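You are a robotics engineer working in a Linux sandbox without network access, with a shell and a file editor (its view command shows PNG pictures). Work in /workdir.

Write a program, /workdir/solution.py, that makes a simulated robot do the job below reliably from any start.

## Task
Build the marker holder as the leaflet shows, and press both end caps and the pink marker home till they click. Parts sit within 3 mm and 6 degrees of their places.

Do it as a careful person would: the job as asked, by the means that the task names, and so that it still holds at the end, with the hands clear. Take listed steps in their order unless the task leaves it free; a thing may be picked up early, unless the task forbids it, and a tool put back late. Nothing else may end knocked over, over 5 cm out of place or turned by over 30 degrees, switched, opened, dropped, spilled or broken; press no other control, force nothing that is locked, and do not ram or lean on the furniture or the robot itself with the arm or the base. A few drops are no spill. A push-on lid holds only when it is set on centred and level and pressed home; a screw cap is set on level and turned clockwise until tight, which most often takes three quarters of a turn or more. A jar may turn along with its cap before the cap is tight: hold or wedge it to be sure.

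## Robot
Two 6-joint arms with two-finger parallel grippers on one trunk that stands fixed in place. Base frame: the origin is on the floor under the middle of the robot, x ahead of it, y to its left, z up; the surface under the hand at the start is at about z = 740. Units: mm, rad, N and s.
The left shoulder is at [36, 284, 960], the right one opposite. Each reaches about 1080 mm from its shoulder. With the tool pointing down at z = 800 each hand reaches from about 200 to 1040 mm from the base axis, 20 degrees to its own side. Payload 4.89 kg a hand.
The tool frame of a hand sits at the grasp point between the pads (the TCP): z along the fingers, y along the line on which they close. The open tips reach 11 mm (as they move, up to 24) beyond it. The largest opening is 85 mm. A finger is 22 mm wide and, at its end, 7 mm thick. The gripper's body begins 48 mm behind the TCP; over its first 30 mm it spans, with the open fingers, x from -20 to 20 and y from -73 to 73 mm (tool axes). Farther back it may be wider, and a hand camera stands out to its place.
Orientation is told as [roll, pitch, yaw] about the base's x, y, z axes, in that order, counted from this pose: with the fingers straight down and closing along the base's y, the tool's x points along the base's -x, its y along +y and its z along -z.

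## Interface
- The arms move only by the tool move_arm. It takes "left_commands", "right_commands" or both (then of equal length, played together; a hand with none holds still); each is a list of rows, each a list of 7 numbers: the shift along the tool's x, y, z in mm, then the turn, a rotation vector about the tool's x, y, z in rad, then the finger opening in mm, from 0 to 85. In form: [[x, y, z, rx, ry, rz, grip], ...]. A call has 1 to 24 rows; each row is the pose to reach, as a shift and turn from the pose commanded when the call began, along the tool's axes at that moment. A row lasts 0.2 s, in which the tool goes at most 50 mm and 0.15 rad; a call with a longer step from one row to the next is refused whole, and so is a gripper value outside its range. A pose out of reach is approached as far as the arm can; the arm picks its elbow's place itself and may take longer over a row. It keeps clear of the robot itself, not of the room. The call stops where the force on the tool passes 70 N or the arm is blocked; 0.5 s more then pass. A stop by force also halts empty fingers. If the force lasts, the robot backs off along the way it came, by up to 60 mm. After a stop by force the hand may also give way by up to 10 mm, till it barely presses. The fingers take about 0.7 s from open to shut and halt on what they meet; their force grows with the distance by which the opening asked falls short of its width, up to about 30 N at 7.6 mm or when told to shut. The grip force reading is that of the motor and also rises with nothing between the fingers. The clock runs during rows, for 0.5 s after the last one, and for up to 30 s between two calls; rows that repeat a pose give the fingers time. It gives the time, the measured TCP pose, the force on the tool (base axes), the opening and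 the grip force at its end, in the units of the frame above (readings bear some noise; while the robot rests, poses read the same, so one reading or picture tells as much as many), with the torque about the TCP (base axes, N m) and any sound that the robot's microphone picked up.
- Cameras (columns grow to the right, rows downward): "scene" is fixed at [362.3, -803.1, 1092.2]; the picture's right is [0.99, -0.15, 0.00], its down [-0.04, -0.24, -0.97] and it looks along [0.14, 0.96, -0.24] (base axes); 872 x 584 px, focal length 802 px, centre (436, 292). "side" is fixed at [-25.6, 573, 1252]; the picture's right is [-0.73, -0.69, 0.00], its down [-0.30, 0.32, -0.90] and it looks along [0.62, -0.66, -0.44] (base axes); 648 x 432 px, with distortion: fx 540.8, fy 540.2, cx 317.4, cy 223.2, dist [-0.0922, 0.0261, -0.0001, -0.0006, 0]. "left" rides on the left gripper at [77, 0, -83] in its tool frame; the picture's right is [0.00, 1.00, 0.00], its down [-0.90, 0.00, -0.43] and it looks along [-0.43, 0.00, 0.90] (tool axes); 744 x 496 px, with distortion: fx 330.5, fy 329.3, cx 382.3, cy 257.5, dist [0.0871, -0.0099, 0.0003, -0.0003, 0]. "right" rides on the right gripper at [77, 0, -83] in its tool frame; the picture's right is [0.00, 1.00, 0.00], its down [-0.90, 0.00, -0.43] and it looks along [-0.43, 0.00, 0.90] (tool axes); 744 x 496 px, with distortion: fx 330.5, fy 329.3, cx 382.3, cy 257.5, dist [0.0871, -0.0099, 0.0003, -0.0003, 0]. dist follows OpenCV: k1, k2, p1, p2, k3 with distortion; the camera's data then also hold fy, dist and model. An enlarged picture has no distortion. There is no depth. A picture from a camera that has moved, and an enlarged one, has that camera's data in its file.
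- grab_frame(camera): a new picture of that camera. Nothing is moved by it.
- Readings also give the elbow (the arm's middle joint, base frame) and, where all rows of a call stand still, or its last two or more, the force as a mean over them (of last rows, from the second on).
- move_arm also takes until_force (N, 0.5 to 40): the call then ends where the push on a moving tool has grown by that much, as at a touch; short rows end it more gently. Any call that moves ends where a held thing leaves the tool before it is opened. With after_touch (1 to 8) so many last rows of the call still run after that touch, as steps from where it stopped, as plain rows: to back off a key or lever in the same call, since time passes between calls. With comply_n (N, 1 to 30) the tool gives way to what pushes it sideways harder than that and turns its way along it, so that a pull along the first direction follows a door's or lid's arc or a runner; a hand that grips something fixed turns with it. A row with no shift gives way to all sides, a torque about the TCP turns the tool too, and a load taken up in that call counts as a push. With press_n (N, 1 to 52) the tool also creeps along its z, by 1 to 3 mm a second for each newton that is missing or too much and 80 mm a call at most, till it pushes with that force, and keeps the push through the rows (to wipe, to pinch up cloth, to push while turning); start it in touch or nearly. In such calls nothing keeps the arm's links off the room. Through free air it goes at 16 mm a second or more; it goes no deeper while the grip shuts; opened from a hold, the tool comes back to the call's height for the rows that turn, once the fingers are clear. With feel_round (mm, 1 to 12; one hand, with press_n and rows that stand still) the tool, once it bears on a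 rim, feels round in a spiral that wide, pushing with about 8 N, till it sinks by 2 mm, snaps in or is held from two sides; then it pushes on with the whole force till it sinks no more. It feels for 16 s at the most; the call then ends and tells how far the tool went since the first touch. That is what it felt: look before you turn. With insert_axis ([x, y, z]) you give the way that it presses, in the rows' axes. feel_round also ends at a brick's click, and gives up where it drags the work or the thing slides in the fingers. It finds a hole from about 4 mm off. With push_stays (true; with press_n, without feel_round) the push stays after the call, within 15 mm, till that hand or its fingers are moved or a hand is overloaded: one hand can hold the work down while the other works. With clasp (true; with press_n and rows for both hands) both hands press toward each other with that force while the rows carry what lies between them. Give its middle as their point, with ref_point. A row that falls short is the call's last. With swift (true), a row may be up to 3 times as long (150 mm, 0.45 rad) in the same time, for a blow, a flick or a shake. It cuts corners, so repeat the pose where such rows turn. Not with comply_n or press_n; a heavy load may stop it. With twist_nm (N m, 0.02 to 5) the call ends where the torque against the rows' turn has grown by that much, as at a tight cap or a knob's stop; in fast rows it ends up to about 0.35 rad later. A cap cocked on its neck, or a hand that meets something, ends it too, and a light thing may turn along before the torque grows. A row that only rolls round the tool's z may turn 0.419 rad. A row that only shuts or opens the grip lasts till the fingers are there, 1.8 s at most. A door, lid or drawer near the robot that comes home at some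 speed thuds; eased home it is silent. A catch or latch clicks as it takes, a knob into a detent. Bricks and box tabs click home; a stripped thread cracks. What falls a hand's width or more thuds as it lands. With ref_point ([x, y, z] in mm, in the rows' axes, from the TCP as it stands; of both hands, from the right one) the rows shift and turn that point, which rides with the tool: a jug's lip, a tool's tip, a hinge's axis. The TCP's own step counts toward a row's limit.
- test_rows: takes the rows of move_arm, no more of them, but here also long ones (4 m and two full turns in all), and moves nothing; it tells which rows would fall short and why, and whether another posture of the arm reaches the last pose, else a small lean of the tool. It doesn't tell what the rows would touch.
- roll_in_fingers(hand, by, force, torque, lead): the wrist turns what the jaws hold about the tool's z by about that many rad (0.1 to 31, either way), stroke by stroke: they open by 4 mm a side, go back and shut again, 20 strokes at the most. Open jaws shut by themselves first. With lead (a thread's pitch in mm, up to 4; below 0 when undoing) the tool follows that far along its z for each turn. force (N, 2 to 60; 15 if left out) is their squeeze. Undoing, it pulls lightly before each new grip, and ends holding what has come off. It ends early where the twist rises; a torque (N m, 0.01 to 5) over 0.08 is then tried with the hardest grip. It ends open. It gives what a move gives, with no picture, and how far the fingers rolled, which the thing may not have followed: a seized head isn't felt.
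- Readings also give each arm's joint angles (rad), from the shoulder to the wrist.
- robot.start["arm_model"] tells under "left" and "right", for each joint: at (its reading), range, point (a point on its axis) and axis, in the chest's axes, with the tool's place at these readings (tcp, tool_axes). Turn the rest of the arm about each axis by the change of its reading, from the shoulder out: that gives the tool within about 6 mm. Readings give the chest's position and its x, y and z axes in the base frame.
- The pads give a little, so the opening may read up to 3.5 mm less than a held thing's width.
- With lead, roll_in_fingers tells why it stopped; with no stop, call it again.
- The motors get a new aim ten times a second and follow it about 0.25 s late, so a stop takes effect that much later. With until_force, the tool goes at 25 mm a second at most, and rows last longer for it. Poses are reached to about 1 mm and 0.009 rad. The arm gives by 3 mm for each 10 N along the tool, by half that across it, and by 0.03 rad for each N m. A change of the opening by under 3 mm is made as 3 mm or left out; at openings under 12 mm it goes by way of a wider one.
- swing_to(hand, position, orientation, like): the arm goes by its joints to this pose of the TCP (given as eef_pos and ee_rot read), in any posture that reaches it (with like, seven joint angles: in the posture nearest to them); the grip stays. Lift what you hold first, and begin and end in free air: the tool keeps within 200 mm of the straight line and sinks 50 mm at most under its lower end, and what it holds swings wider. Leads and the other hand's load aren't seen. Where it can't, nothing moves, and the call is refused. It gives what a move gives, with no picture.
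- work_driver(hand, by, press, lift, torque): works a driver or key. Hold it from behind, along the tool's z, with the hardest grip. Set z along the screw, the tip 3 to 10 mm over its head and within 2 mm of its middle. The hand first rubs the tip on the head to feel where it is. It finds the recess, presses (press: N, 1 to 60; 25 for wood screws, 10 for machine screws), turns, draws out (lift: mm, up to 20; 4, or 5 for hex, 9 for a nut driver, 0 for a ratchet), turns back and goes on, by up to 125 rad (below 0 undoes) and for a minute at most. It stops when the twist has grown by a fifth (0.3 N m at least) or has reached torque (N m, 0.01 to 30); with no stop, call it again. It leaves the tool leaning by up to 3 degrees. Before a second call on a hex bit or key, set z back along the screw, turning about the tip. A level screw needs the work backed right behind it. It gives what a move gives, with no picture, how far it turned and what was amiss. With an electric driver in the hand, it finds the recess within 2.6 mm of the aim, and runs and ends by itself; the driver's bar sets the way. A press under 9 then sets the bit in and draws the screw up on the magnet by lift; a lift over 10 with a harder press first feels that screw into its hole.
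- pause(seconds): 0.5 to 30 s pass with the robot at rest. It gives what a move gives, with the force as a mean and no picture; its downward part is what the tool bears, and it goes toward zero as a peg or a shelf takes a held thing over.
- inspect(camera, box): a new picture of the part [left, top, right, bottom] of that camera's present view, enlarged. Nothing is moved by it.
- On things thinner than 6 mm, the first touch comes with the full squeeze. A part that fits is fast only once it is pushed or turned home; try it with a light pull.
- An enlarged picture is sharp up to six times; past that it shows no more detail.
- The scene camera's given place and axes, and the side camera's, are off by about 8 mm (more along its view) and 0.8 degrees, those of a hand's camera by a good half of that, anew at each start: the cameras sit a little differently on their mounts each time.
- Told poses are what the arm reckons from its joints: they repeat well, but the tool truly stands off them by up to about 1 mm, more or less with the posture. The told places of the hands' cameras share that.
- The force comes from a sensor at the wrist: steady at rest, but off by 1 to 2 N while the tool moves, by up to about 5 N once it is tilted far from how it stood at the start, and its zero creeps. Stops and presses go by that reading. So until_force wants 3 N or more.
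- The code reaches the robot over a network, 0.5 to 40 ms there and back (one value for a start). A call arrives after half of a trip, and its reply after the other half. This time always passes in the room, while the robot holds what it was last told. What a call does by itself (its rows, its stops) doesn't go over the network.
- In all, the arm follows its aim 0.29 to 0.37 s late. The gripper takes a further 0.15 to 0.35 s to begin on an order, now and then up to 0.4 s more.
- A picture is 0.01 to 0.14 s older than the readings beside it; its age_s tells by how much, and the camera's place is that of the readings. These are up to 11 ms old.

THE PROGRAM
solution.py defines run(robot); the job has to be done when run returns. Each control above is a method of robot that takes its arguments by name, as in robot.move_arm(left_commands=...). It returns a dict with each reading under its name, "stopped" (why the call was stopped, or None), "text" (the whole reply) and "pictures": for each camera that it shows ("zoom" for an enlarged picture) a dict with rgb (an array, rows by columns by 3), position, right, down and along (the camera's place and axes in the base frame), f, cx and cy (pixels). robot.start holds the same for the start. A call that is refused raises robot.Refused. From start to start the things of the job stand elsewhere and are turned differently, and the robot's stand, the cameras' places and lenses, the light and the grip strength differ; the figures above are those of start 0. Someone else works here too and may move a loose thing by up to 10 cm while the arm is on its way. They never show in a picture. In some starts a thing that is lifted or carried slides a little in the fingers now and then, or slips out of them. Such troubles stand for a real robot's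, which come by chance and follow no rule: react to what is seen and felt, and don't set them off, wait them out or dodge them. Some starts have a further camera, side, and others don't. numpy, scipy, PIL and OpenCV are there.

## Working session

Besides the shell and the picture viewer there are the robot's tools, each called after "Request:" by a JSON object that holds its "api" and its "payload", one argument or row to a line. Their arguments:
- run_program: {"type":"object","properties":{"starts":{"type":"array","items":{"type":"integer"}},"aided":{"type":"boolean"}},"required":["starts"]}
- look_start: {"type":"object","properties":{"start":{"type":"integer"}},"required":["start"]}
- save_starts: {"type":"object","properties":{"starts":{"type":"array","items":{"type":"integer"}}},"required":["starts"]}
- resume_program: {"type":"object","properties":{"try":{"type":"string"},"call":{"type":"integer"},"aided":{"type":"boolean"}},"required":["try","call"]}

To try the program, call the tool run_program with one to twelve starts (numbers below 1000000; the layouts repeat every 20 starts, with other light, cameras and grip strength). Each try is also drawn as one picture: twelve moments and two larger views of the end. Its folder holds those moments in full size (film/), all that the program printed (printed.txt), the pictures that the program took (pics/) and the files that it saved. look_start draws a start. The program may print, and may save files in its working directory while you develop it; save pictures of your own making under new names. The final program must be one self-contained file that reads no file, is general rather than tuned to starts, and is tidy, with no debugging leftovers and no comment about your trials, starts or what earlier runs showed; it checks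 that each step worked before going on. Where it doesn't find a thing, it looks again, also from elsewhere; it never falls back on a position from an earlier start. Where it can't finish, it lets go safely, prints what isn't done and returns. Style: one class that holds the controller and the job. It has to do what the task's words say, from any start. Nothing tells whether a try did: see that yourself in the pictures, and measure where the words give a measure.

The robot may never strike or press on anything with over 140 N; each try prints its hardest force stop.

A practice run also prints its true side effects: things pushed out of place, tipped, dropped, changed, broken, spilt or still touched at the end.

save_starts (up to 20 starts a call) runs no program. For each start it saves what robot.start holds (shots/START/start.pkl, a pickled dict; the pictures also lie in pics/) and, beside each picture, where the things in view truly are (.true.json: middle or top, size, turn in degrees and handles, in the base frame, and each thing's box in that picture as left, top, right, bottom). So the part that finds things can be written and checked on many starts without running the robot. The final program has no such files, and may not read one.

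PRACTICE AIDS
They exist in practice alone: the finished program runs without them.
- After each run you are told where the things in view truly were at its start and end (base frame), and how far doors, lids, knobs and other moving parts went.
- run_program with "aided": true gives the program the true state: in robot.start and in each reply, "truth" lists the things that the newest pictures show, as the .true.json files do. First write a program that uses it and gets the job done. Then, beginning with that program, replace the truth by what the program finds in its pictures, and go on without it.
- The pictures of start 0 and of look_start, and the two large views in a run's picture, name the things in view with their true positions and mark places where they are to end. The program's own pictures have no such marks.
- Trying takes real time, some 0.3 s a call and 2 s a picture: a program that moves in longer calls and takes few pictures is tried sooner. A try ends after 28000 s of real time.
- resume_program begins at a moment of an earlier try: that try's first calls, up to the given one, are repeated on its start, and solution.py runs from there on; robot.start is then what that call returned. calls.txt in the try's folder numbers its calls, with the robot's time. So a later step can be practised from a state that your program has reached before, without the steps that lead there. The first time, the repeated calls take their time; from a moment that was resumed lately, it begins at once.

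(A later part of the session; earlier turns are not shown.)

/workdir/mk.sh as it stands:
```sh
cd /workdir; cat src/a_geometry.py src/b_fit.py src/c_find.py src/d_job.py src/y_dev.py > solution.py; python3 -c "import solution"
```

```bash
cd /workdir && sed -n 43,58p runs/031_start210/log.txt | cut -c1-220; sh mk.sh; cat src/a_geometry.py
```

```text
471 dragged [-57.95 1.57 -0.] [0.0, 0.5, 0.2] 
473  truth base [422 -104 806] yaw -6 tilt 0 | bridge [310 -190 745] yaw 178 tilt 0 
479 scan ['bridge'] [303.72 -191.62 1048.73] #38
479 recognise bridge [310.66 -191.36 739.98] up 1.0 [0.88 0.38] dark True TRUE-mine [-1. 1. 0.] tilt 0 #39
483 first bridge #40
485 recognise bridge [310.45 -191.37 739.96] up 1.0 [0.91 0.23] dark True TRUE-mine [-0. 1. 0.] tilt 0 #41
485 patch [305.79 -190.32 749.36] TRUE-mine [4. 0. -4.] tilt 0 #42
485 drag bridge left [310.45 -191.37 774.46] 0.4 -0.0 [46.19 19.13 0.] 6.02 False 
492  stopped stopped in row 16 (left hand): the force on the tool changed by as much as was asked; the [311.04 -191.72 774.26] 
496 dragged [46.28 19.25 -0.4] [-2.7, -0.4, 4.2] 
498  truth base [422 -104 806] yaw -6 tilt 0 | bridge [326 -188 745] yaw 178 tilt 0 
501 scan ['bridge'] [353.92 -172.1 1049.34] #43
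501 recognise bridge [326.81 -188.87 739.96] up 1.0 [0.93 0.25] dark True TRUE-mine [-1. 1. 0.] tilt 0 #44
506 first cap #45
508 recognise cap [598.82 -161.97 739.99] up 1.0 [0.78 0.26 0.71] dark True TRUE-mine [-1. 1. -0.] tilt 0 #46
508 patch None TRUE-mine [-1. 1. -0.] tilt 0 #47
"""Builds the marker holder: two springs, the carriage, the bridge, two end caps and the marker.

Things are found in the hand cameras' pictures and measured by fitting edge models to enlarged views.
Poses are 4 x 4 matrices in mm; a part's own frame has its origin at the middle of its foot, z up.
"""
from itertools import islice, product
from types import SimpleNamespace

import cv2
import numpy as np
from numpy.linalg import inv, norm
from scipy.spatial.distance import cdist
from scipy.spatial.transform import Rotation

HANDS = {'left': 1, 'right': -1}
UP = np.array([0., 0., 1.])
DOWN = np.diag([-1., 1., -1.])
TABLE = 740.
MIDDLE = (520., 0.)
TIP = 23.5
TURNING_LEANS = [(.66, .66 - np.pi / 2), (.66 - np.pi / 2, .66)]
ROD = 30.
FULLY_OPEN = 85.
BOARD, DISC = 9., 13.
HOVER = 158.
RELEASE = 46.
MATCH, GOOD_MATCH = .35, .5
LEAFLET_WIDTH, LEAFLET_HEIGHT, LEAFLET_SLANT = 420., 270., .505
CORNERS = np.array(list(product((-1, 1), repeat=3)))


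# ---------------------------------------------------------------- poses

def turn(vector):
    return Rotation.from_rotvec(vector).as_matrix()


def rotvec(matrix):
    return Rotation.from_matrix(matrix).as_rotvec()


def frame(rotation=np.eye(3), position=(0, 0, 0)):
    pose = np.eye(4)
    pose[:3, :3], pose[:3, 3] = rotation, position
    return pose


def shift(x=0., y=0., z=0.):
    return frame(position=(x, y, z))


def nudge(six):
    return frame(turn(six[3:6]), six[:3])


def apply(pose, points):
    return np.asarray(points) @ pose[:3, :3].T + pose[:3, 3]


def upright(position, yaw=0.):
    return frame(turn([0, 0, yaw]), position)


def pointing(position, yaw=0., lean=0.):
    """A tool pose with the fingers down; a lean above zero swings the tips away from the camera's side."""
    return frame(turn([0, 0, yaw]) @ DOWN @ turn([0, -lean, 0]), position)


def heading(pose):
    return np.arctan2(-pose[0, 1], pose[1, 1])


def leaning(tool):
    return np.arctan2(-tool[2, 0], -tool[2, 2])


def between(a, b, share):
    """The tool pose at this share of the way from a to b."""
    start, end = (np.r_[tool[:3, 3], heading(tool), leaning(tool)] for tool in (a, b))
    *position, yaw, lean = start + share * (end - start)
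    return pointing(position, yaw, lean)


def at_height(pose, z):
    return shift(z=z - pose[2, 3]) @ pose


def apart(a, b):
    return norm(a[:2, 3] - b[:2, 3])


MOUNT = frame(Rotation.from_matrix([[0, -.9026, -.4305], [1, 0, 0], [0, -.4305, .9026]]).as_matrix(), (77, 0, -82.7))


def told_mount(start, hand):
    """The camera's place on a hand as it is told: in some stands it sits farther out along its view."""
    height = start['pictures'][hand]['position'][2] - start[hand + '_eef_pos'][2]
    usual = Rotation.from_euler('xyz', start[hand + '_ee_rot']).as_matrix() @ DOWN @ MOUNT[:3]
    return MOUNT @ shift(z=(height - usual[2, 3]) / usual[2, 2])


def wrist_joints(hand, tool):
    """The middles of the three wrist joints for a tool pose, from the hand back, and the arm's shoulder."""
    side = HANDS[hand]
    shoulder, last = np.array([60., 420 * side, 960]), tool[:3, 3] - 242 * tool[:3, 2]
    out = (last - shoulder)[:2]
    angle = np.arctan2(out[1], out[0]) + side * np.arcsin(min(134 / norm(out), 1))
    across = np.array([-np.sin(angle), np.cos(angle), 0])
    link = np.cross(tool[:3, 2], across)
    middle = last - 100 * link / norm(link)
    return np.array([last, middle, middle + side * 134 * across]), shoulder


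def stretch(hand, tool):
    """The distance from shoulder to wrist that a tool pose needs; the arm is straight at 817 mm."""
    joints, shoulder = wrist_joints(hand, tool)
    return norm(joints[2] - shoulder)


def strain(hand, tool):
    """A cost for a turned wrist, a nearly straight arm and reaching across the trunk."""
    crossing = max(-HANDS[hand] * tool[1, 3] - .5 * tool[0, 3], 0)
    return .3 * abs(heading(tool)) + max(stretch(hand, tool) - 740, 0) / 25 + crossing / 40


# ---------------------------------------------------------------- shapes
# An edge is rows of point (3), tangent (3), outward normal (3) and the sign of the brightness step outwards.
# A solid is an upright prism: x, y, bottom, top, half length, half width, corner radius.

def rim(x, y, z, a, b=None, r=None, sign=0, step=1.5):
    """The edge of a level circle of radius a, or of a rectangle with half sides a, b and corner radius r."""
    b, r = (a, a) if b is None else (b, r)
    count = 4 * max(6, int(r * np.pi / 2 / step))
    angle = (np.arange(count) + .5) * 2 * np.pi / count
    normals = [np.c_[np.cos(angle), np.sin(angle)]]
    points = [np.sign(normals[0]) * [a - r, b - r] + r * normals[0]]
    for normal, length in (((0, 1), a - r), ((0, -1), a - r), ((1, 0), b - r), ((-1, 0), b - r)):
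        along = np.linspace(-length, length, int(2 * length / step))[:, None]
        points.append(np.multiply(normal, (a, b)) + along * normal[::-1])
        normals.append(np.tile(normal, (len(along), 1)))
    points, normals = np.vstack(points) + [x, y], np.vstack(normals)
    one = np.ones(len(points))
    return np.c_[points, z * one, -normals[:, 1], normals[:, 0], 0 * one, normals, 0 * one, sign * one]


def flanks(eye, x, y, bottom, top, r, step=1.5):
    """The two outlines of an upright cylinder as seen from eye."""
    toward = eye[:2] - [x, y]
    rows = []
    for side in (1, -1):
        angle = np.arctan2(toward[1], toward[0]) + side * np.arccos(r / max(norm(toward), r))
        c, s = np.cos(angle), np.sin(angle)
        rows += [(x + r * c, y + r * s, z, 0, 0, 1, c, s, 0, 0) for z in np.arange(bottom, top, step)]
    return np.array(rows)


def cylinder(x, y, bottom, top, r):
    return x, y, bottom, top, r, r, r


def elevation(eye, z):
    """The slope at which an eye looks down on the level z of a part; its faces and fine grooves show only at some."""
    return (eye[2] - z) / max(norm(eye[:2]), 1)


def holder_shape(eye):
    edges = [rim(0, 0, z, 53.95, sign=1, step=3) for z in (.8, 12.6)]
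    edges += [rim(0, 0, 23, 31.4, sign=-1, step=3), rim(0, 0, 33.8, 41.9, 13.6, 7.5, sign=-1, step=3)]
    edges += [rim(x, y, 24.3, 4, sign=1) for x in (12.5, -12.5) for y in (21.65, -21.65)]
    solids = [cylinder(0, 0, 0, 12.6, 53.95), cylinder(0, 0, 13, 23, 31.4), (0, 0, 24, 33.8, 41.9, 13.6, 7.5)]
    for x in (ROD, -ROD):
        edges += [flanks(eye, x, 0, 36, 110, 4, step=3), flanks(eye, x, 0, 114, 131, 2.5),
                  rim(x, 0, 111.15, 4), rim(x, 0, 131.2, 2.5), rim(x, 0, 132, 1.6)]
        solids += [cylinder(x, 0, 34, 111.15, 4), cylinder(x, 0, 111, 131.2, 2.5)]
    return np.vstack(edges), solids


def spring_shape(eye):
    edges = [rim(0, 0, z, r, step=1) for z in (1.3, 34.6) for r in (6.15, 4.9)] + [flanks(eye, 0, 0, 1, 35, 6.15)]
    return np.vstack(edges), [cylinder(0, 0, 1.3, 34.6, 6.15)]


def carriage_shape(eye):
    slope = elevation(eye, 12)
    edges = [rim(0, 0, z, 39.9, 13, 9, step=2) for z in (.4, 23.7) + (4.7, 5.4) * int(abs(slope) < .7)]
    edges += [rim(x, 0, 24 * (slope > 0), r) for x in (ROD, -ROD) for r in (6.42, 4.35) if abs(slope) > .25]
    return np.vstack(edges + [rim(0, 0, 23.9, 8.22)] * int(slope > .25)), [(0, 0, .4, 23.7, 39.9, 13, 9)]


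def bridge_shape(eye):
    edges = [rim(0, 0, z, 42, 14, 8, step=2) for z in (.6, 9.4)] + [rim(0, 0, 9.6, 9.62)]
    edges += [rim(x, 0, 10, 3.4) for x in (ROD, -ROD)]
    return np.vstack(edges), [(0, 0, .6, 9.4, 42, 14, 8)]


def cap_shape(eye):
    slope = elevation(eye, 7)
    edges = [rim(0, 0, z, 6.96, step=1) for z in (.5, 13.6) + (10.6, 11.1) * int(abs(slope) < .7)]
    edges += [rim(0, 0, 15, 5.38, step=1), flanks(eye, 0, 0, 1, 13.5, 6.96)]
    return np.vstack(edges + [rim(0, 0, 0, 3.5, step=1)] * int(slope < -.25)), [cylinder(0, 0, .5, 13.6, 6.96)]


def marker_shape(eye):
    edges = [rim(0, 0, z, r) for z, r in ((70.2, 8.25), (76.1, 8.25), (80.5, 8.78), (116, 8.78), (118, 6.85))]
    edges += [rim(0, 0, 1.2, 8.17, step=2), flanks(eye, 0, 0, 6, 76, 8.17, step=5), flanks(eye, 0, 0, 82, 116, 8.78, step=2.5)]
    return np.vstack(edges), [cylinder(0, 0, 1, 80.5, 8.17), cylinder(0, 0, 80.5, 116, 8.78)]


def part(shape, size, patch, area, attitudes, grip=None, entry=None, seat=None, snaps=False):
    """patch, area: how far over the foot its telling colour lies, and how large that looks (least, usual, most).
    attitudes: in how many of upright, on its side and upside down it may rest and be told apart.
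    grip: the fingertips' height over the foot. entry, seat: the foot's height where it meets the holder and ends."""
    length, width, height = size
    return SimpleNamespace(shape=shape, length=length, width=width, height=height, patch=patch, area=area,
                           attitudes=attitudes, grip=grip, entry=entry, seat=seat, snaps=snaps, round=length < 20,
                           outline=shape(np.array([400., 0, 400]))[0][::2, :3])


PARTS = {
    'holder': part(holder_shape, (108, 108, 132), 8, (6000, 9300, 14000), 1),
    'carriage': part(carriage_shape, (80, 26, 24), 12, (900, 2200, 5000), 3, grip=7, entry=132, seat=70),
    'bridge': part(bridge_shape, (84, 28, 10), 5, (600, 2300, 4000), 2, grip=2, entry=132, seat=112),
    'marker': part(marker_shape, (17.5, 17.5, 118), 98, (130, 500, 2200), 2, grip=88, entry=122, seat=75, snaps=True),
    'cap': part(cap_shape, (14, 14, 15), 7.5, (80, 220, 600), 3, grip=3.5, entry=132, seat=122, snaps=True),
    'spring': part(spring_shape, (12.4, 12.4, 36), 18, (50, 350, 1300), 2, grip=22, entry=132, seat=34),
}
COLOURED = ('carriage', 'bridge', 'marker')
STEPS = [('spring', ROD), ('spring', -ROD), ('carriage', 0), ('bridge', 0), ('cap', ROD), ('cap', -ROD), ('marker', 0)]


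def new_thing(kind, pose, match, sure):
    """sure: it is settled how the thing rests. propped: it rests on something, and only its patch's place is known."""
    return SimpleNamespace(kind=kind, pose=pose, match=match, sure=sure, propped=False, failed=[])


def resting(kind, yaw, roll=0., floor=TABLE):
    """The pose of a part over the origin that rests on floor: upright, or rolled by a quarter or half a turn."""
    spec = PARTS[kind]
    rise = (spec.width * abs(np.sin(roll)) + spec.height * abs(np.cos(roll))) / 2
    return frame(turn([0, 0, yaw]) @ turn([roll, 0, 0]), (0, 0, floor + rise)) @ shift(z=-spec.height / 2)


def middle_of(kind, pose):
    return apply(pose, [0, 0, PARTS[kind].height / 2])


def patch_of(kind, pose):
    return apply(pose, [0, 0, PARTS[kind].patch])


def stands(pose):
    return pose[2, 2] > .9


def grasp_pose(kind, pose, yaw, lean, final_lean=None):
    """The tool pose that holds a part resting at pose; with a final lean, so that it can be set down at that lean."""
    spec, tool = PARTS[kind], pointing((0, 0, 0), yaw, lean)

    def half_size(direction):
        return (spec.height if abs(direction @ pose[:3, 2]) > .7 else spec.width) / 2

    lowest = spec.grip if stands(pose) and final_lean is None else 1.5
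    tips = middle_of(kind, pose) + UP * (lowest + 11 * abs(np.sin(lean)) - half_size(UP))
    if final_lean is not None:
        up = tool[:3, :3] @ pointing((0, 0, 0), 0, final_lean)[2, :3]
        up = pose[:3, 2] if up @ pose[:3, 2] > .7 else up
        tips += up * (spec.grip - 7 + 11 * abs(np.sin(final_lean)) - half_size(up))
    tool[:3, 3] = tips - tip(span(kind, pose, tool)) * tool[:3, 2]
    return tool


def span(kind, pose, tool):
    """A part's size between the fingers."""
    spec = PARTS[kind]
    return (spec.length, spec.width, spec.height)[np.abs(tool[:3, 1] @ pose[:3, :3]).argmax()]


def turnable(kind):
    """Whether the fingers open wide enough to take a fallen part on the axis about which it has to be turned."""
    return PARTS[kind].length < FULLY_OPEN - 4


def grasp_yaws(kind, pose):
    """The hand's yaws at which it can close on a part: across it where it stands, else on its turning axis."""
    if PARTS[kind].round and abs(pose[2, 2]) > .7:
        return list(np.radians(np.arange(-105, 106, 15)))
    if PARTS[kind].round:
        closing = np.cross(UP, pose[:3, 2])
    else:
        closing = pose[:3, 1 if stands(pose) else 0 if turnable(kind) else 2]
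    return [yaw for yaw in np.arctan2(-closing[0], closing[1]) + np.pi * np.arange(-1, 2) if abs(yaw) < 2.3]


def assembly_shape(steps, last_only=False):
    """The shape of the holder with the parts of these steps in their places, or just the last part's edges on it."""
    def shape(eye):
        edges, solids = holder_shape(eye)
        for kind, x in steps:
            z = PARTS[kind].seat
            more, bodies = PARTS[kind].shape(eye - [x, 0, z])
            more[:, :3] += x, 0, z
            solids += [(s[0] + x, s[1], s[2] + z, s[3] + z, *s[4:]) for s in bodies]
            if last_only:
                edges = more
            elif kind != 'spring':
                edges = np.vstack([edges, more[::2]])
        return edges, solids
    return shape


def tip(opening):
    """How far the fingertips reach beyond the TCP."""
    return np.sqrt(57 ** 2 - (opening / 2 - 6) ** 2) - 33.2


def hand_boxes(opening):
    """Boxes round the gripper in its tool frame, as rows of middle (3) and half size (3); the fingers' come last."""
    boxes = [(0, 0, -74, 20, 42, 26), (0, 0, -170, 38, 38, 72), (-40, 0, -102, 14, 20, 20), (68, 0, -101, 30, 15, 18)]
    inner, end = opening / 2, tip(opening)
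    for side in (1, -1):
        boxes += [(0, side * 48, -62, 19, 22, 20), (0, side * (inner + 17), end - 56, 17, 18, 15),
                  (0, side * (inner + 10), end - 24, 11.2, 4, 17), (0, side * (inner + 3.6), end - 19, 11.2, 3.7, 19)]
    return np.array(boxes, float)


def gap(boxes, points):
    """How far each point is from the nearest box."""
    outside = np.abs(points[..., None, :] - boxes[:, :3]) - boxes[:, 3:]
    return norm(np.maximum(outside, 0), axis=-1).min(-1)
```

```bash
cd /workdir && cat src/b_fit.py src/c_find.py
```

```text
# ---------------------------------------------------------------- fitting shapes to pictures

def glare(rgb):
    return float((rgb > 250).mean())


def tone_of(rgb):
    """The picture's log brightness; stretched where it is overexposed, since its edges are faint then."""
    return cv2.GaussianBlur(np.log(rgb.astype(np.float32) + 25), (0, 0), .9) * (1 + 2 * glare(rgb))


def project(view, points):
    return view.f * points[..., :2] / np.maximum(points[..., 2:], 1) + view.centre


def sample(image, pixels):
    return cv2.remap(image, pixels.astype(np.float32), None, cv2.INTER_LINEAR)


def inside(view, pixels, border=2):
    return ((pixels > border) & (pixels < np.array(view.rgb.shape[1::-1]) - 1 - border)).all(-1)


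def behind_solids(points, eye, solids):
    """Which points the solids hide from eye."""
    hidden = np.zeros(len(points), bool)
    ray = eye - points
    length = norm(ray, axis=1)
    ray /= length[:, None]
    rise = np.where(np.abs(ray[:, 2]) < 1e-3, 1e-3, ray[:, 2])
    for x, y, bottom, top, a, b, r in solids:
        ends = np.array([[bottom], [top]]) - points[:, 2]
        near, far = np.maximum((ends / rise).min(0), .7), np.minimum((ends / rise).max(0), length)
        closest = -((points[:, :2] - [x, y]) * ray[:, :2]).sum(1) / np.maximum((ray[:, :2] ** 2).sum(1), 1e-6)
        span = (a + 1) / np.maximum(norm(ray[:, :2], axis=1), 1e-3)
        near, far = np.maximum(near, closest - span), np.minimum(far, closest + span)
        along = near + (far - near) * np.linspace(0, 1, 15)[:, None]
        q = np.abs(points[:, :2] + along[..., None] * ray[:, :2] - [x, y]) - [a - r, b - r]
        depth = r - norm(np.maximum(q, 0), axis=-1) - np.minimum(q.max(-1), 0)
        hidden |= (near < far) & (depth.max(0) > .15)
    return hidden


def behind_boxes(points, eye, boxes):
    ray = (points - eye)[:, None] + 1e-9
    low, high = (boxes[:, :3] - boxes[:, 3:] - eye) / ray, (boxes[:, :3] + boxes[:, 3:] - eye) / ray
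    near, far = np.minimum(low, high).max(-1), np.maximum(low, high).min(-1)
    return ((near < far) & (near > .1) & (near < .995)).any(1)


def visible_edges(view, shape, pose):
    """The edges of a shape, at this pose in the camera's frame, that neither it nor the hand hides."""
    eye = inv(pose)[:3, 3]
    edges, solids = shape(eye)
    edges = edges[~behind_solids(edges[:, :3], eye, solids)]
    return edges[~behind_boxes(apply(view.mount @ pose, edges[:, :3]), view.mount[:3, 3], view.boxes)]


def edge_pixels(view, pose, edges):
    """Pixels, outward normals in the picture and pixels per mm of these edges."""
    points = apply(pose, edges[:, :3])
    pixels = project(view, points)
    tangent = project(view, apply(pose, edges[:, :3] + .1 * edges[:, 3:6])) - pixels
    outward = project(view, apply(pose, edges[:, :3] + .1 * edges[:, 6:9])) - pixels
    normal = tangent[:, ::-1] * [1, -1] / (norm(tangent, axis=1)[:, None] + 1e-9)
    return pixels, normal * np.where((outward * normal).sum(1) < 0, -1, 1)[:, None], view.f / points[:, 2]


def match_edges(view, pose, edges, reach):
    """Looks up to reach mm to both sides of each edge point for the picture's edge."""
    pixels, normal, scale = edge_pixels(view, pose, edges)
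    reach = max(reach, 2.5 / np.median(scale))
    steps = np.linspace(-reach, reach, 2 * int(np.clip(1.5 * reach * np.median(scale), 4, 60)) + 1)
    line = pixels[:, None] + normal[:, None] * (steps * scale[:, None])[..., None]
    change = sample(view.tone, line + 1.2 * normal[:, None]) - sample(view.tone, line - 1.2 * normal[:, None])
    strength = np.sqrt((change ** 2).mean(2)) * (change.sum(2) * edges[:, 9:] >= 0)
    peaks = strength[:, 1:-1] * (strength[:, 1:-1] >= strength[:, :-2]) * (strength[:, 1:-1] > strength[:, 2:])
    row, best = np.arange(len(edges)), (peaks * np.exp(-.7 * (steps[1:-1] / reach) ** 2)).argmax(1) + 1
    before, peak, after = (strength[row, best + k] for k in (-1, 0, 1))
    fraction = np.clip(.5 * (before - after) / np.minimum(before - 2 * peak + after, -1e-9), -1, 1)
    found = pixels + normal * ((steps[best] + fraction * (steps[1] - steps[0])) * scale)[:, None]
    weight = np.clip((peaks[row, best - 1] - .025) / .1, 0, 1)
    seen = inside(view, pixels)
    return SimpleNamespace(points=edges[seen, :3], pixels=found[seen], normal=normal[seen], scale=scale[seen],
                           weight=(weight * inside(view, line).all(1))[seen])


def fit(views, shape, place, prior, sigma, start=None, reaches=(2, 1.2, .7, .5)):
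    """Finds the parameters x for which the shape at place(x, index) lies on the edges of each view.

    Gives x and, for each view, the share of the shape's visible edges that were found there.
    """
    prior, sigma = np.array(prior, float), np.array(sigma, float)
    x, unit = np.array(prior if start is None else start, float), np.eye(len(prior))
    for reach in reaches:
        visible = [visible_edges(view, shape, place(x, i)) for i, view in enumerate(views)]
        if min(map(len, visible)) < 8:
            return x, np.zeros(len(views))
        matches = [match_edges(view, place(x, i), visible[i], reach) for i, view in enumerate(views)]

        def misfit(x):
            return np.concatenate([((project(view, apply(place(x, i), m.points)) - m.pixels) * m.normal).sum(1) / m.scale
                                   for i, (view, m) in enumerate(zip(views, matches))])

        error, trust = misfit(x), np.concatenate([m.weight for m in matches])
        slope = np.array([(misfit(x + 1e-3 * sigma * axis) - error) * 1e3 for axis in unit])
        step = np.zeros(len(x))
        for _ in range(6):
            weighted = slope * 4 * trust / (1 + ((error + step @ slope) / max(reach / 4, .12)) ** 2)
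            step = -np.linalg.solve(weighted @ slope.T + unit, weighted @ error + (x - prior) / sigma)
        x = x + step * sigma
    hits = np.split(trust * (np.abs(error + step @ slope) < .3), np.cumsum([len(m.weight) for m in matches])[:-1])
    return x, np.array([hit.sum() / max(len(hit), .6 * len(edges)) for hit, edges in zip(hits, visible)])


def best_start(view, shape, poses, offsets):
    """Tries the shape at each pose with each offset, all in the camera's frame. Gives (score, pose, offset) indices."""
    ranked = []
    for index, pose in enumerate(poses):
        edges = visible_edges(view, shape, pose)
        if len(edges) < 8:
            continue
        edges = edges[::1 + len(edges) // 160]
        _, normal, scale = edge_pixels(view, pose, edges)
        spread = normal * max(.7 * np.median(scale), 1.2)
        pixels = project(view, apply(pose, edges[:, :3]) + offsets[:, None])
        change = sample(view.tone, pixels + spread) - sample(view.tone, pixels - spread)
        strength = np.sqrt((change ** 2).mean(2)) * (change.sum(2) * edges[:, 9] >= 0) * inside(view, pixels, 8)
        score = np.minimum(strength, .3).mean(1)
        ranked.append((score.max(), index, score.argmax()))
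    return sorted(ranked, reverse=True)


def grid(reach, step=1.):
    steps = np.arange(-reach, reach + step / 2, step)
    return np.stack(np.meshgrid(steps, steps), -1).reshape(-1, 2)


def locate(views, shape, guesses, reach, depth=.3, tilt=1e-5):
    """Fits a resting shape within reach mm of one of the guessed poses. Gives the poorest match and the pose.

    All views share the coarse fit. As the arm errs a little with its posture, the first alone sets the fine place.
    """
    cameras, offsets = [inv(view.camera) for view in views], grid(reach, max(1., reach / 14))
    ranked = best_start(views[0], shape, [cameras[0] @ guess for guess in guesses], offsets @ cameras[0][:3, :2].T)
    sigma = [3, 3, depth, tilt, tilt, .1 if len(guesses) > 1 else 1e-5] + [1e-5] * 3
    coarse = (6, 5, 4) * (tilt > .01) + (3,) * (len(views) > 1) + (2, 1.2)
    results = [(0., guesses[0])]
    for _, which, where in ranked[:3] + [(0, len(guesses) // 2, len(offsets) // 2)] * (len(views) > 1):
        def pose(x):
            return frame(turn(x[3:6]) @ guesses[which][:3, :3], guesses[which][:3, 3] + x[:3])

        def place(x, i):
            return cameras[i] @ shift(*x[6 + 3 * i:9 + 3 * i]) @ pose(x)

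        x = prior = np.r_[offsets[where], np.zeros(4 + 3 * len(views))]
        for slack, reaches in ((1e-5, coarse), (.4, (.9, .7, .5))):
            x, match = fit(views, shape, place, prior, sigma + [slack] * 3 * (len(views) - 1), x, reaches)
        results.append((match.min(), pose(x)))
    return max(results, key=lambda result: result[0])


# ---------------------------------------------------------------- finding things in wide pictures

def rays(view, pixels):
    return np.concatenate([(pixels - view.centre) / view.f, np.ones_like(pixels[..., :1])], -1) @ view.camera[:3, :3].T


def on_level(view, pixels, z):
    """Where the rays through these pixels meet the level z."""
    ray = rays(view, np.asarray(pixels, float))
    return view.camera[:3, 3] + ray * (z - view.camera[2, 3]) / np.minimum(ray[..., 2:], -.05)


def covered(view, clouds):
    """Marks the pixels that the hull of one of these point clouds covers."""
    mask = np.zeros(view.rgb.shape[:2], np.uint8)
    for cloud in clouds:
        points = apply(inv(view.camera), cloud)
        if (points[:, 2] > 20).sum() > 2:
            cv2.fillConvexPoly(mask, cv2.convexHull(project(view, points[points[:, 2] > 20]).astype(np.int32)), 1)
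    return mask > 0


def hand_clouds(view):
    return [apply(view.tool, box[:3] + (box[3:] + 3) * CORNERS) for box in view.boxes]


def work_area(view, clouds):
    """Marks the pixels that show the table within the arms' reach, but for those under the hand or these clouds."""
    height, width = view.rgb.shape[:2]
    x, y, _ = on_level(view, np.mgrid[:width, :height].T, TABLE).transpose(2, 0, 1)
    free = (x > 130) & (x < 1120) & (np.abs(y) < 480) & (view.rgb.max(2) > 0)
    free &= ~covered(view, clouds + hand_clouds(view))
    return cv2.erode(free.astype(np.uint8), np.ones((5, 5), np.uint8)) > 0


def colour_masks(view, area):
    """For each kind of thing, the pixels that have its colour, reckoned against the light table top within area."""
    tone = cv2.GaussianBlur(np.log(view.rgb.astype(np.float32) + 4), (0, 0), .8)
    colours = tone[area][::7]
    tone -= np.median(colours[colours.min(1) > np.percentile(colours.min(1), 90) - .4], 0)
    light, red, blue = tone.mean(2), tone[..., 0] - tone[..., 1], tone[..., 2] - tone[..., 1]
    plain, grey = np.hypot(red, blue) < .22, np.hypot(red, blue) < .35
    levels = np.clip(light * 60 + 160, 0, 255).astype(np.uint8)
    around = cv2.medianBlur(levels, 35).astype(np.float32)
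    detail = np.minimum(np.abs(levels - around) / 60, .4) * plain * (around > 115)
    return {'holder': (light < -.7) & grey, 'cap': (light < -.5) & grey, 'carriage': blue - red > .55,
            'bridge': (red > .7) & (blue < .15), 'marker': (red > .45) & (blue > .22),
            'spring': (cv2.GaussianBlur(detail, (0, 0), 1.5) > .14) & plain,
            'wood': (red > .1) & (red < .45) & (blue < -.2)}


def patches(view, mask, kind):
    """The middle pixels of the mask's patches whose size suits this kind, the likeliest first."""
    least, usual, most = PARTS[kind].area
    found = []
    for contour in cv2.findContours(mask.astype(np.uint8), cv2.RETR_EXTERNAL, cv2.CHAIN_APPROX_SIMPLE)[0]:
        outline = on_level(view, cv2.convexHull(contour)[:, 0], TABLE + PARTS[kind].patch)[:, :2].astype(np.float32)
        area, (_, sides, _) = cv2.contourArea(outline), cv2.minAreaRect(outline)
        if least < area < most and min(sides) > 6 and max(sides) < 130 + 30 * (kind == 'holder'):
            found.append((abs(np.log(area / usual)), cv2.minEnclosingCircle(contour)[0]))
    return [middle for _, middle in sorted(found)]


def looks_like(view, kind, pose):
    """Whether the picture within a part's outline has that part's colour, or the fine pattern of a spring."""
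    within = covered(view, [apply(pose, PARTS[kind].outline)])
    if not within.any() or within.all():
        return False
    shares = {name: mask[within].mean() for name, mask in colour_masks(view, ~within).items()}
    if kind == 'spring':
        grey, scale = view.tone.mean(2), view.f / norm(pose[:3, 3] - view.camera[:3, 3])
        return shares['cap'] < .9 and np.median(np.abs(grey - cv2.GaussianBlur(grey, (0, 0), 1.5 * scale))[within]) > .045
    return shares[kind] > {'holder': .2, 'cap': .75, 'marker': .2}.get(kind, .55)


def crossing(first, second, u, v):
    """Where the rays u of one view pass the rays v of another, how far apart, and how far from the first camera."""
    base, normal = second.camera[:3, 3] - first.camera[:3, 3], np.cross(u, v)
    size = np.maximum(norm(normal, axis=-1), 1e-6)
    depth = (np.cross(base, v) * normal).sum(-1) / size ** 2
    return first.camera[:3, 3] + u * depth[..., None], np.abs(normal @ base) / size, depth


def patch_place(views, kind, near):
    """The place closest to near at which two wide views both show a patch of this kind's colour, or None."""
    sights = []
    for view in views:
        area = work_area(view, [])
        sights.append([rays(view, np.array(pixel)) for pixel in patches(view, colour_masks(view, area)[kind] & area, kind)])
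    crossings = (crossing(*views, u, v) for u, v in product(*sights))
    reach = 50 + .7 * PARTS[kind].patch
    return min((point for point, miss, _ in crossings
                if miss < 12 and norm((point - near)[:2]) < reach and -8 < point[2] - TABLE < 130),
               key=lambda point: norm(point - near), default=None)


def raised_points(first, second):
    """The places of the details above the table that two views from a little apart both show."""
    a, b = (cv2.cvtColor(view.rgb, cv2.COLOR_RGB2GRAY) for view in (first, second))
    start = cv2.goodFeaturesToTrack(a, 1200, .01, 5, mask=(~covered(first, hand_clouds(first))).astype(np.uint8))
    if start is None:
        return np.zeros((0, 3))
    end, found, _ = cv2.calcOpticalFlowPyrLK(a, b, start, None, winSize=(15, 15), maxLevel=4)
    back = cv2.calcOpticalFlowPyrLK(b, a, end, None, winSize=(15, 15), maxLevel=4)[0]
    good = (found[:, 0] > 0) & (norm(back - start, axis=2)[:, 0] < .5)
    points, miss, depth = crossing(first, second, rays(first, start[good, 0]), rays(second, end[good, 0]))
    meet = miss < depth / first.f
    return points[meet & (points[:, 2] > TABLE + 20) & (points[:, 2] < TABLE + LEAFLET_HEIGHT)]


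def slanting_plane(points, angles):
    """The leaflet's plane that holds most points: its angle, the distance of its foot, and their places along it."""
    bins = np.arange(-400, 1800, 5)
    feet = points[:, :2] @ [np.cos(angles), np.sin(angles)] - LEAFLET_SLANT * (points[:, 2:] - TABLE)
    votes = np.array([np.convolve(np.histogram(column, bins)[0], np.ones(3), 'same') for column in feet.T])
    which, where = np.unravel_index(votes.argmax(), votes.shape)
    angle, foot = angles[which], bins[where] + 2.5
    return angle, foot, np.sort(points[np.abs(feet[:, which] - foot) < 9, :2] @ [-np.sin(angle), np.cos(angle)])


def leaflet_cloud(angle, foot, *ends):
    y, z = (values.ravel() for values in np.meshgrid(np.linspace(*ends, 31), np.linspace(0, LEAFLET_HEIGHT, 19)))
    return apply(upright((0, 0, TABLE), angle), np.c_[foot + LEAFLET_SLANT * z, y, z])


def leaflets(points):
    """Point clouds of the job's leaflet, which holds most of the points, and of the neighbours' on either side."""
    angle, foot, row = slanting_plane(points[points[:, 2] > TABLE + 40], np.radians(np.arange(-30, 31)))
    if len(row) < 60:
        return []
    start = row[np.argmax(np.searchsorted(row, row + LEAFLET_WIDTH - 20) - np.arange(len(row)))]
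    low, high = np.percentile(row[(row >= start) & (row < start + LEAFLET_WIDTH - 20)], (1, 99))
    margin = max(35, LEAFLET_WIDTH - 15 - (high - low))
    clouds = [leaflet_cloud(angle, foot, low - margin, high + margin)]
    x, y, _ = clouds[0][15]
    behind = points[:, 0] - LEAFLET_SLANT * (points[:, 2] - TABLE) - x
    for side in (1, -1):
        beside = (side * (points[:, 1] - y) > 225) & (behind > -60) & (behind < 140) & (points[:, 2] > TABLE + 40)
        _, foot, row = slanting_plane(points[beside], np.zeros(1))
        seen = len(row) > 9 and row[-3] - row[2] > 50
        inner = min(np.percentile(side * row, 5) - 50, 420) if seen else 420
        clouds.append(leaflet_cloud(0, foot if seen else x - 40, side * inner, side * (inner + 500)))
    return clouds
```

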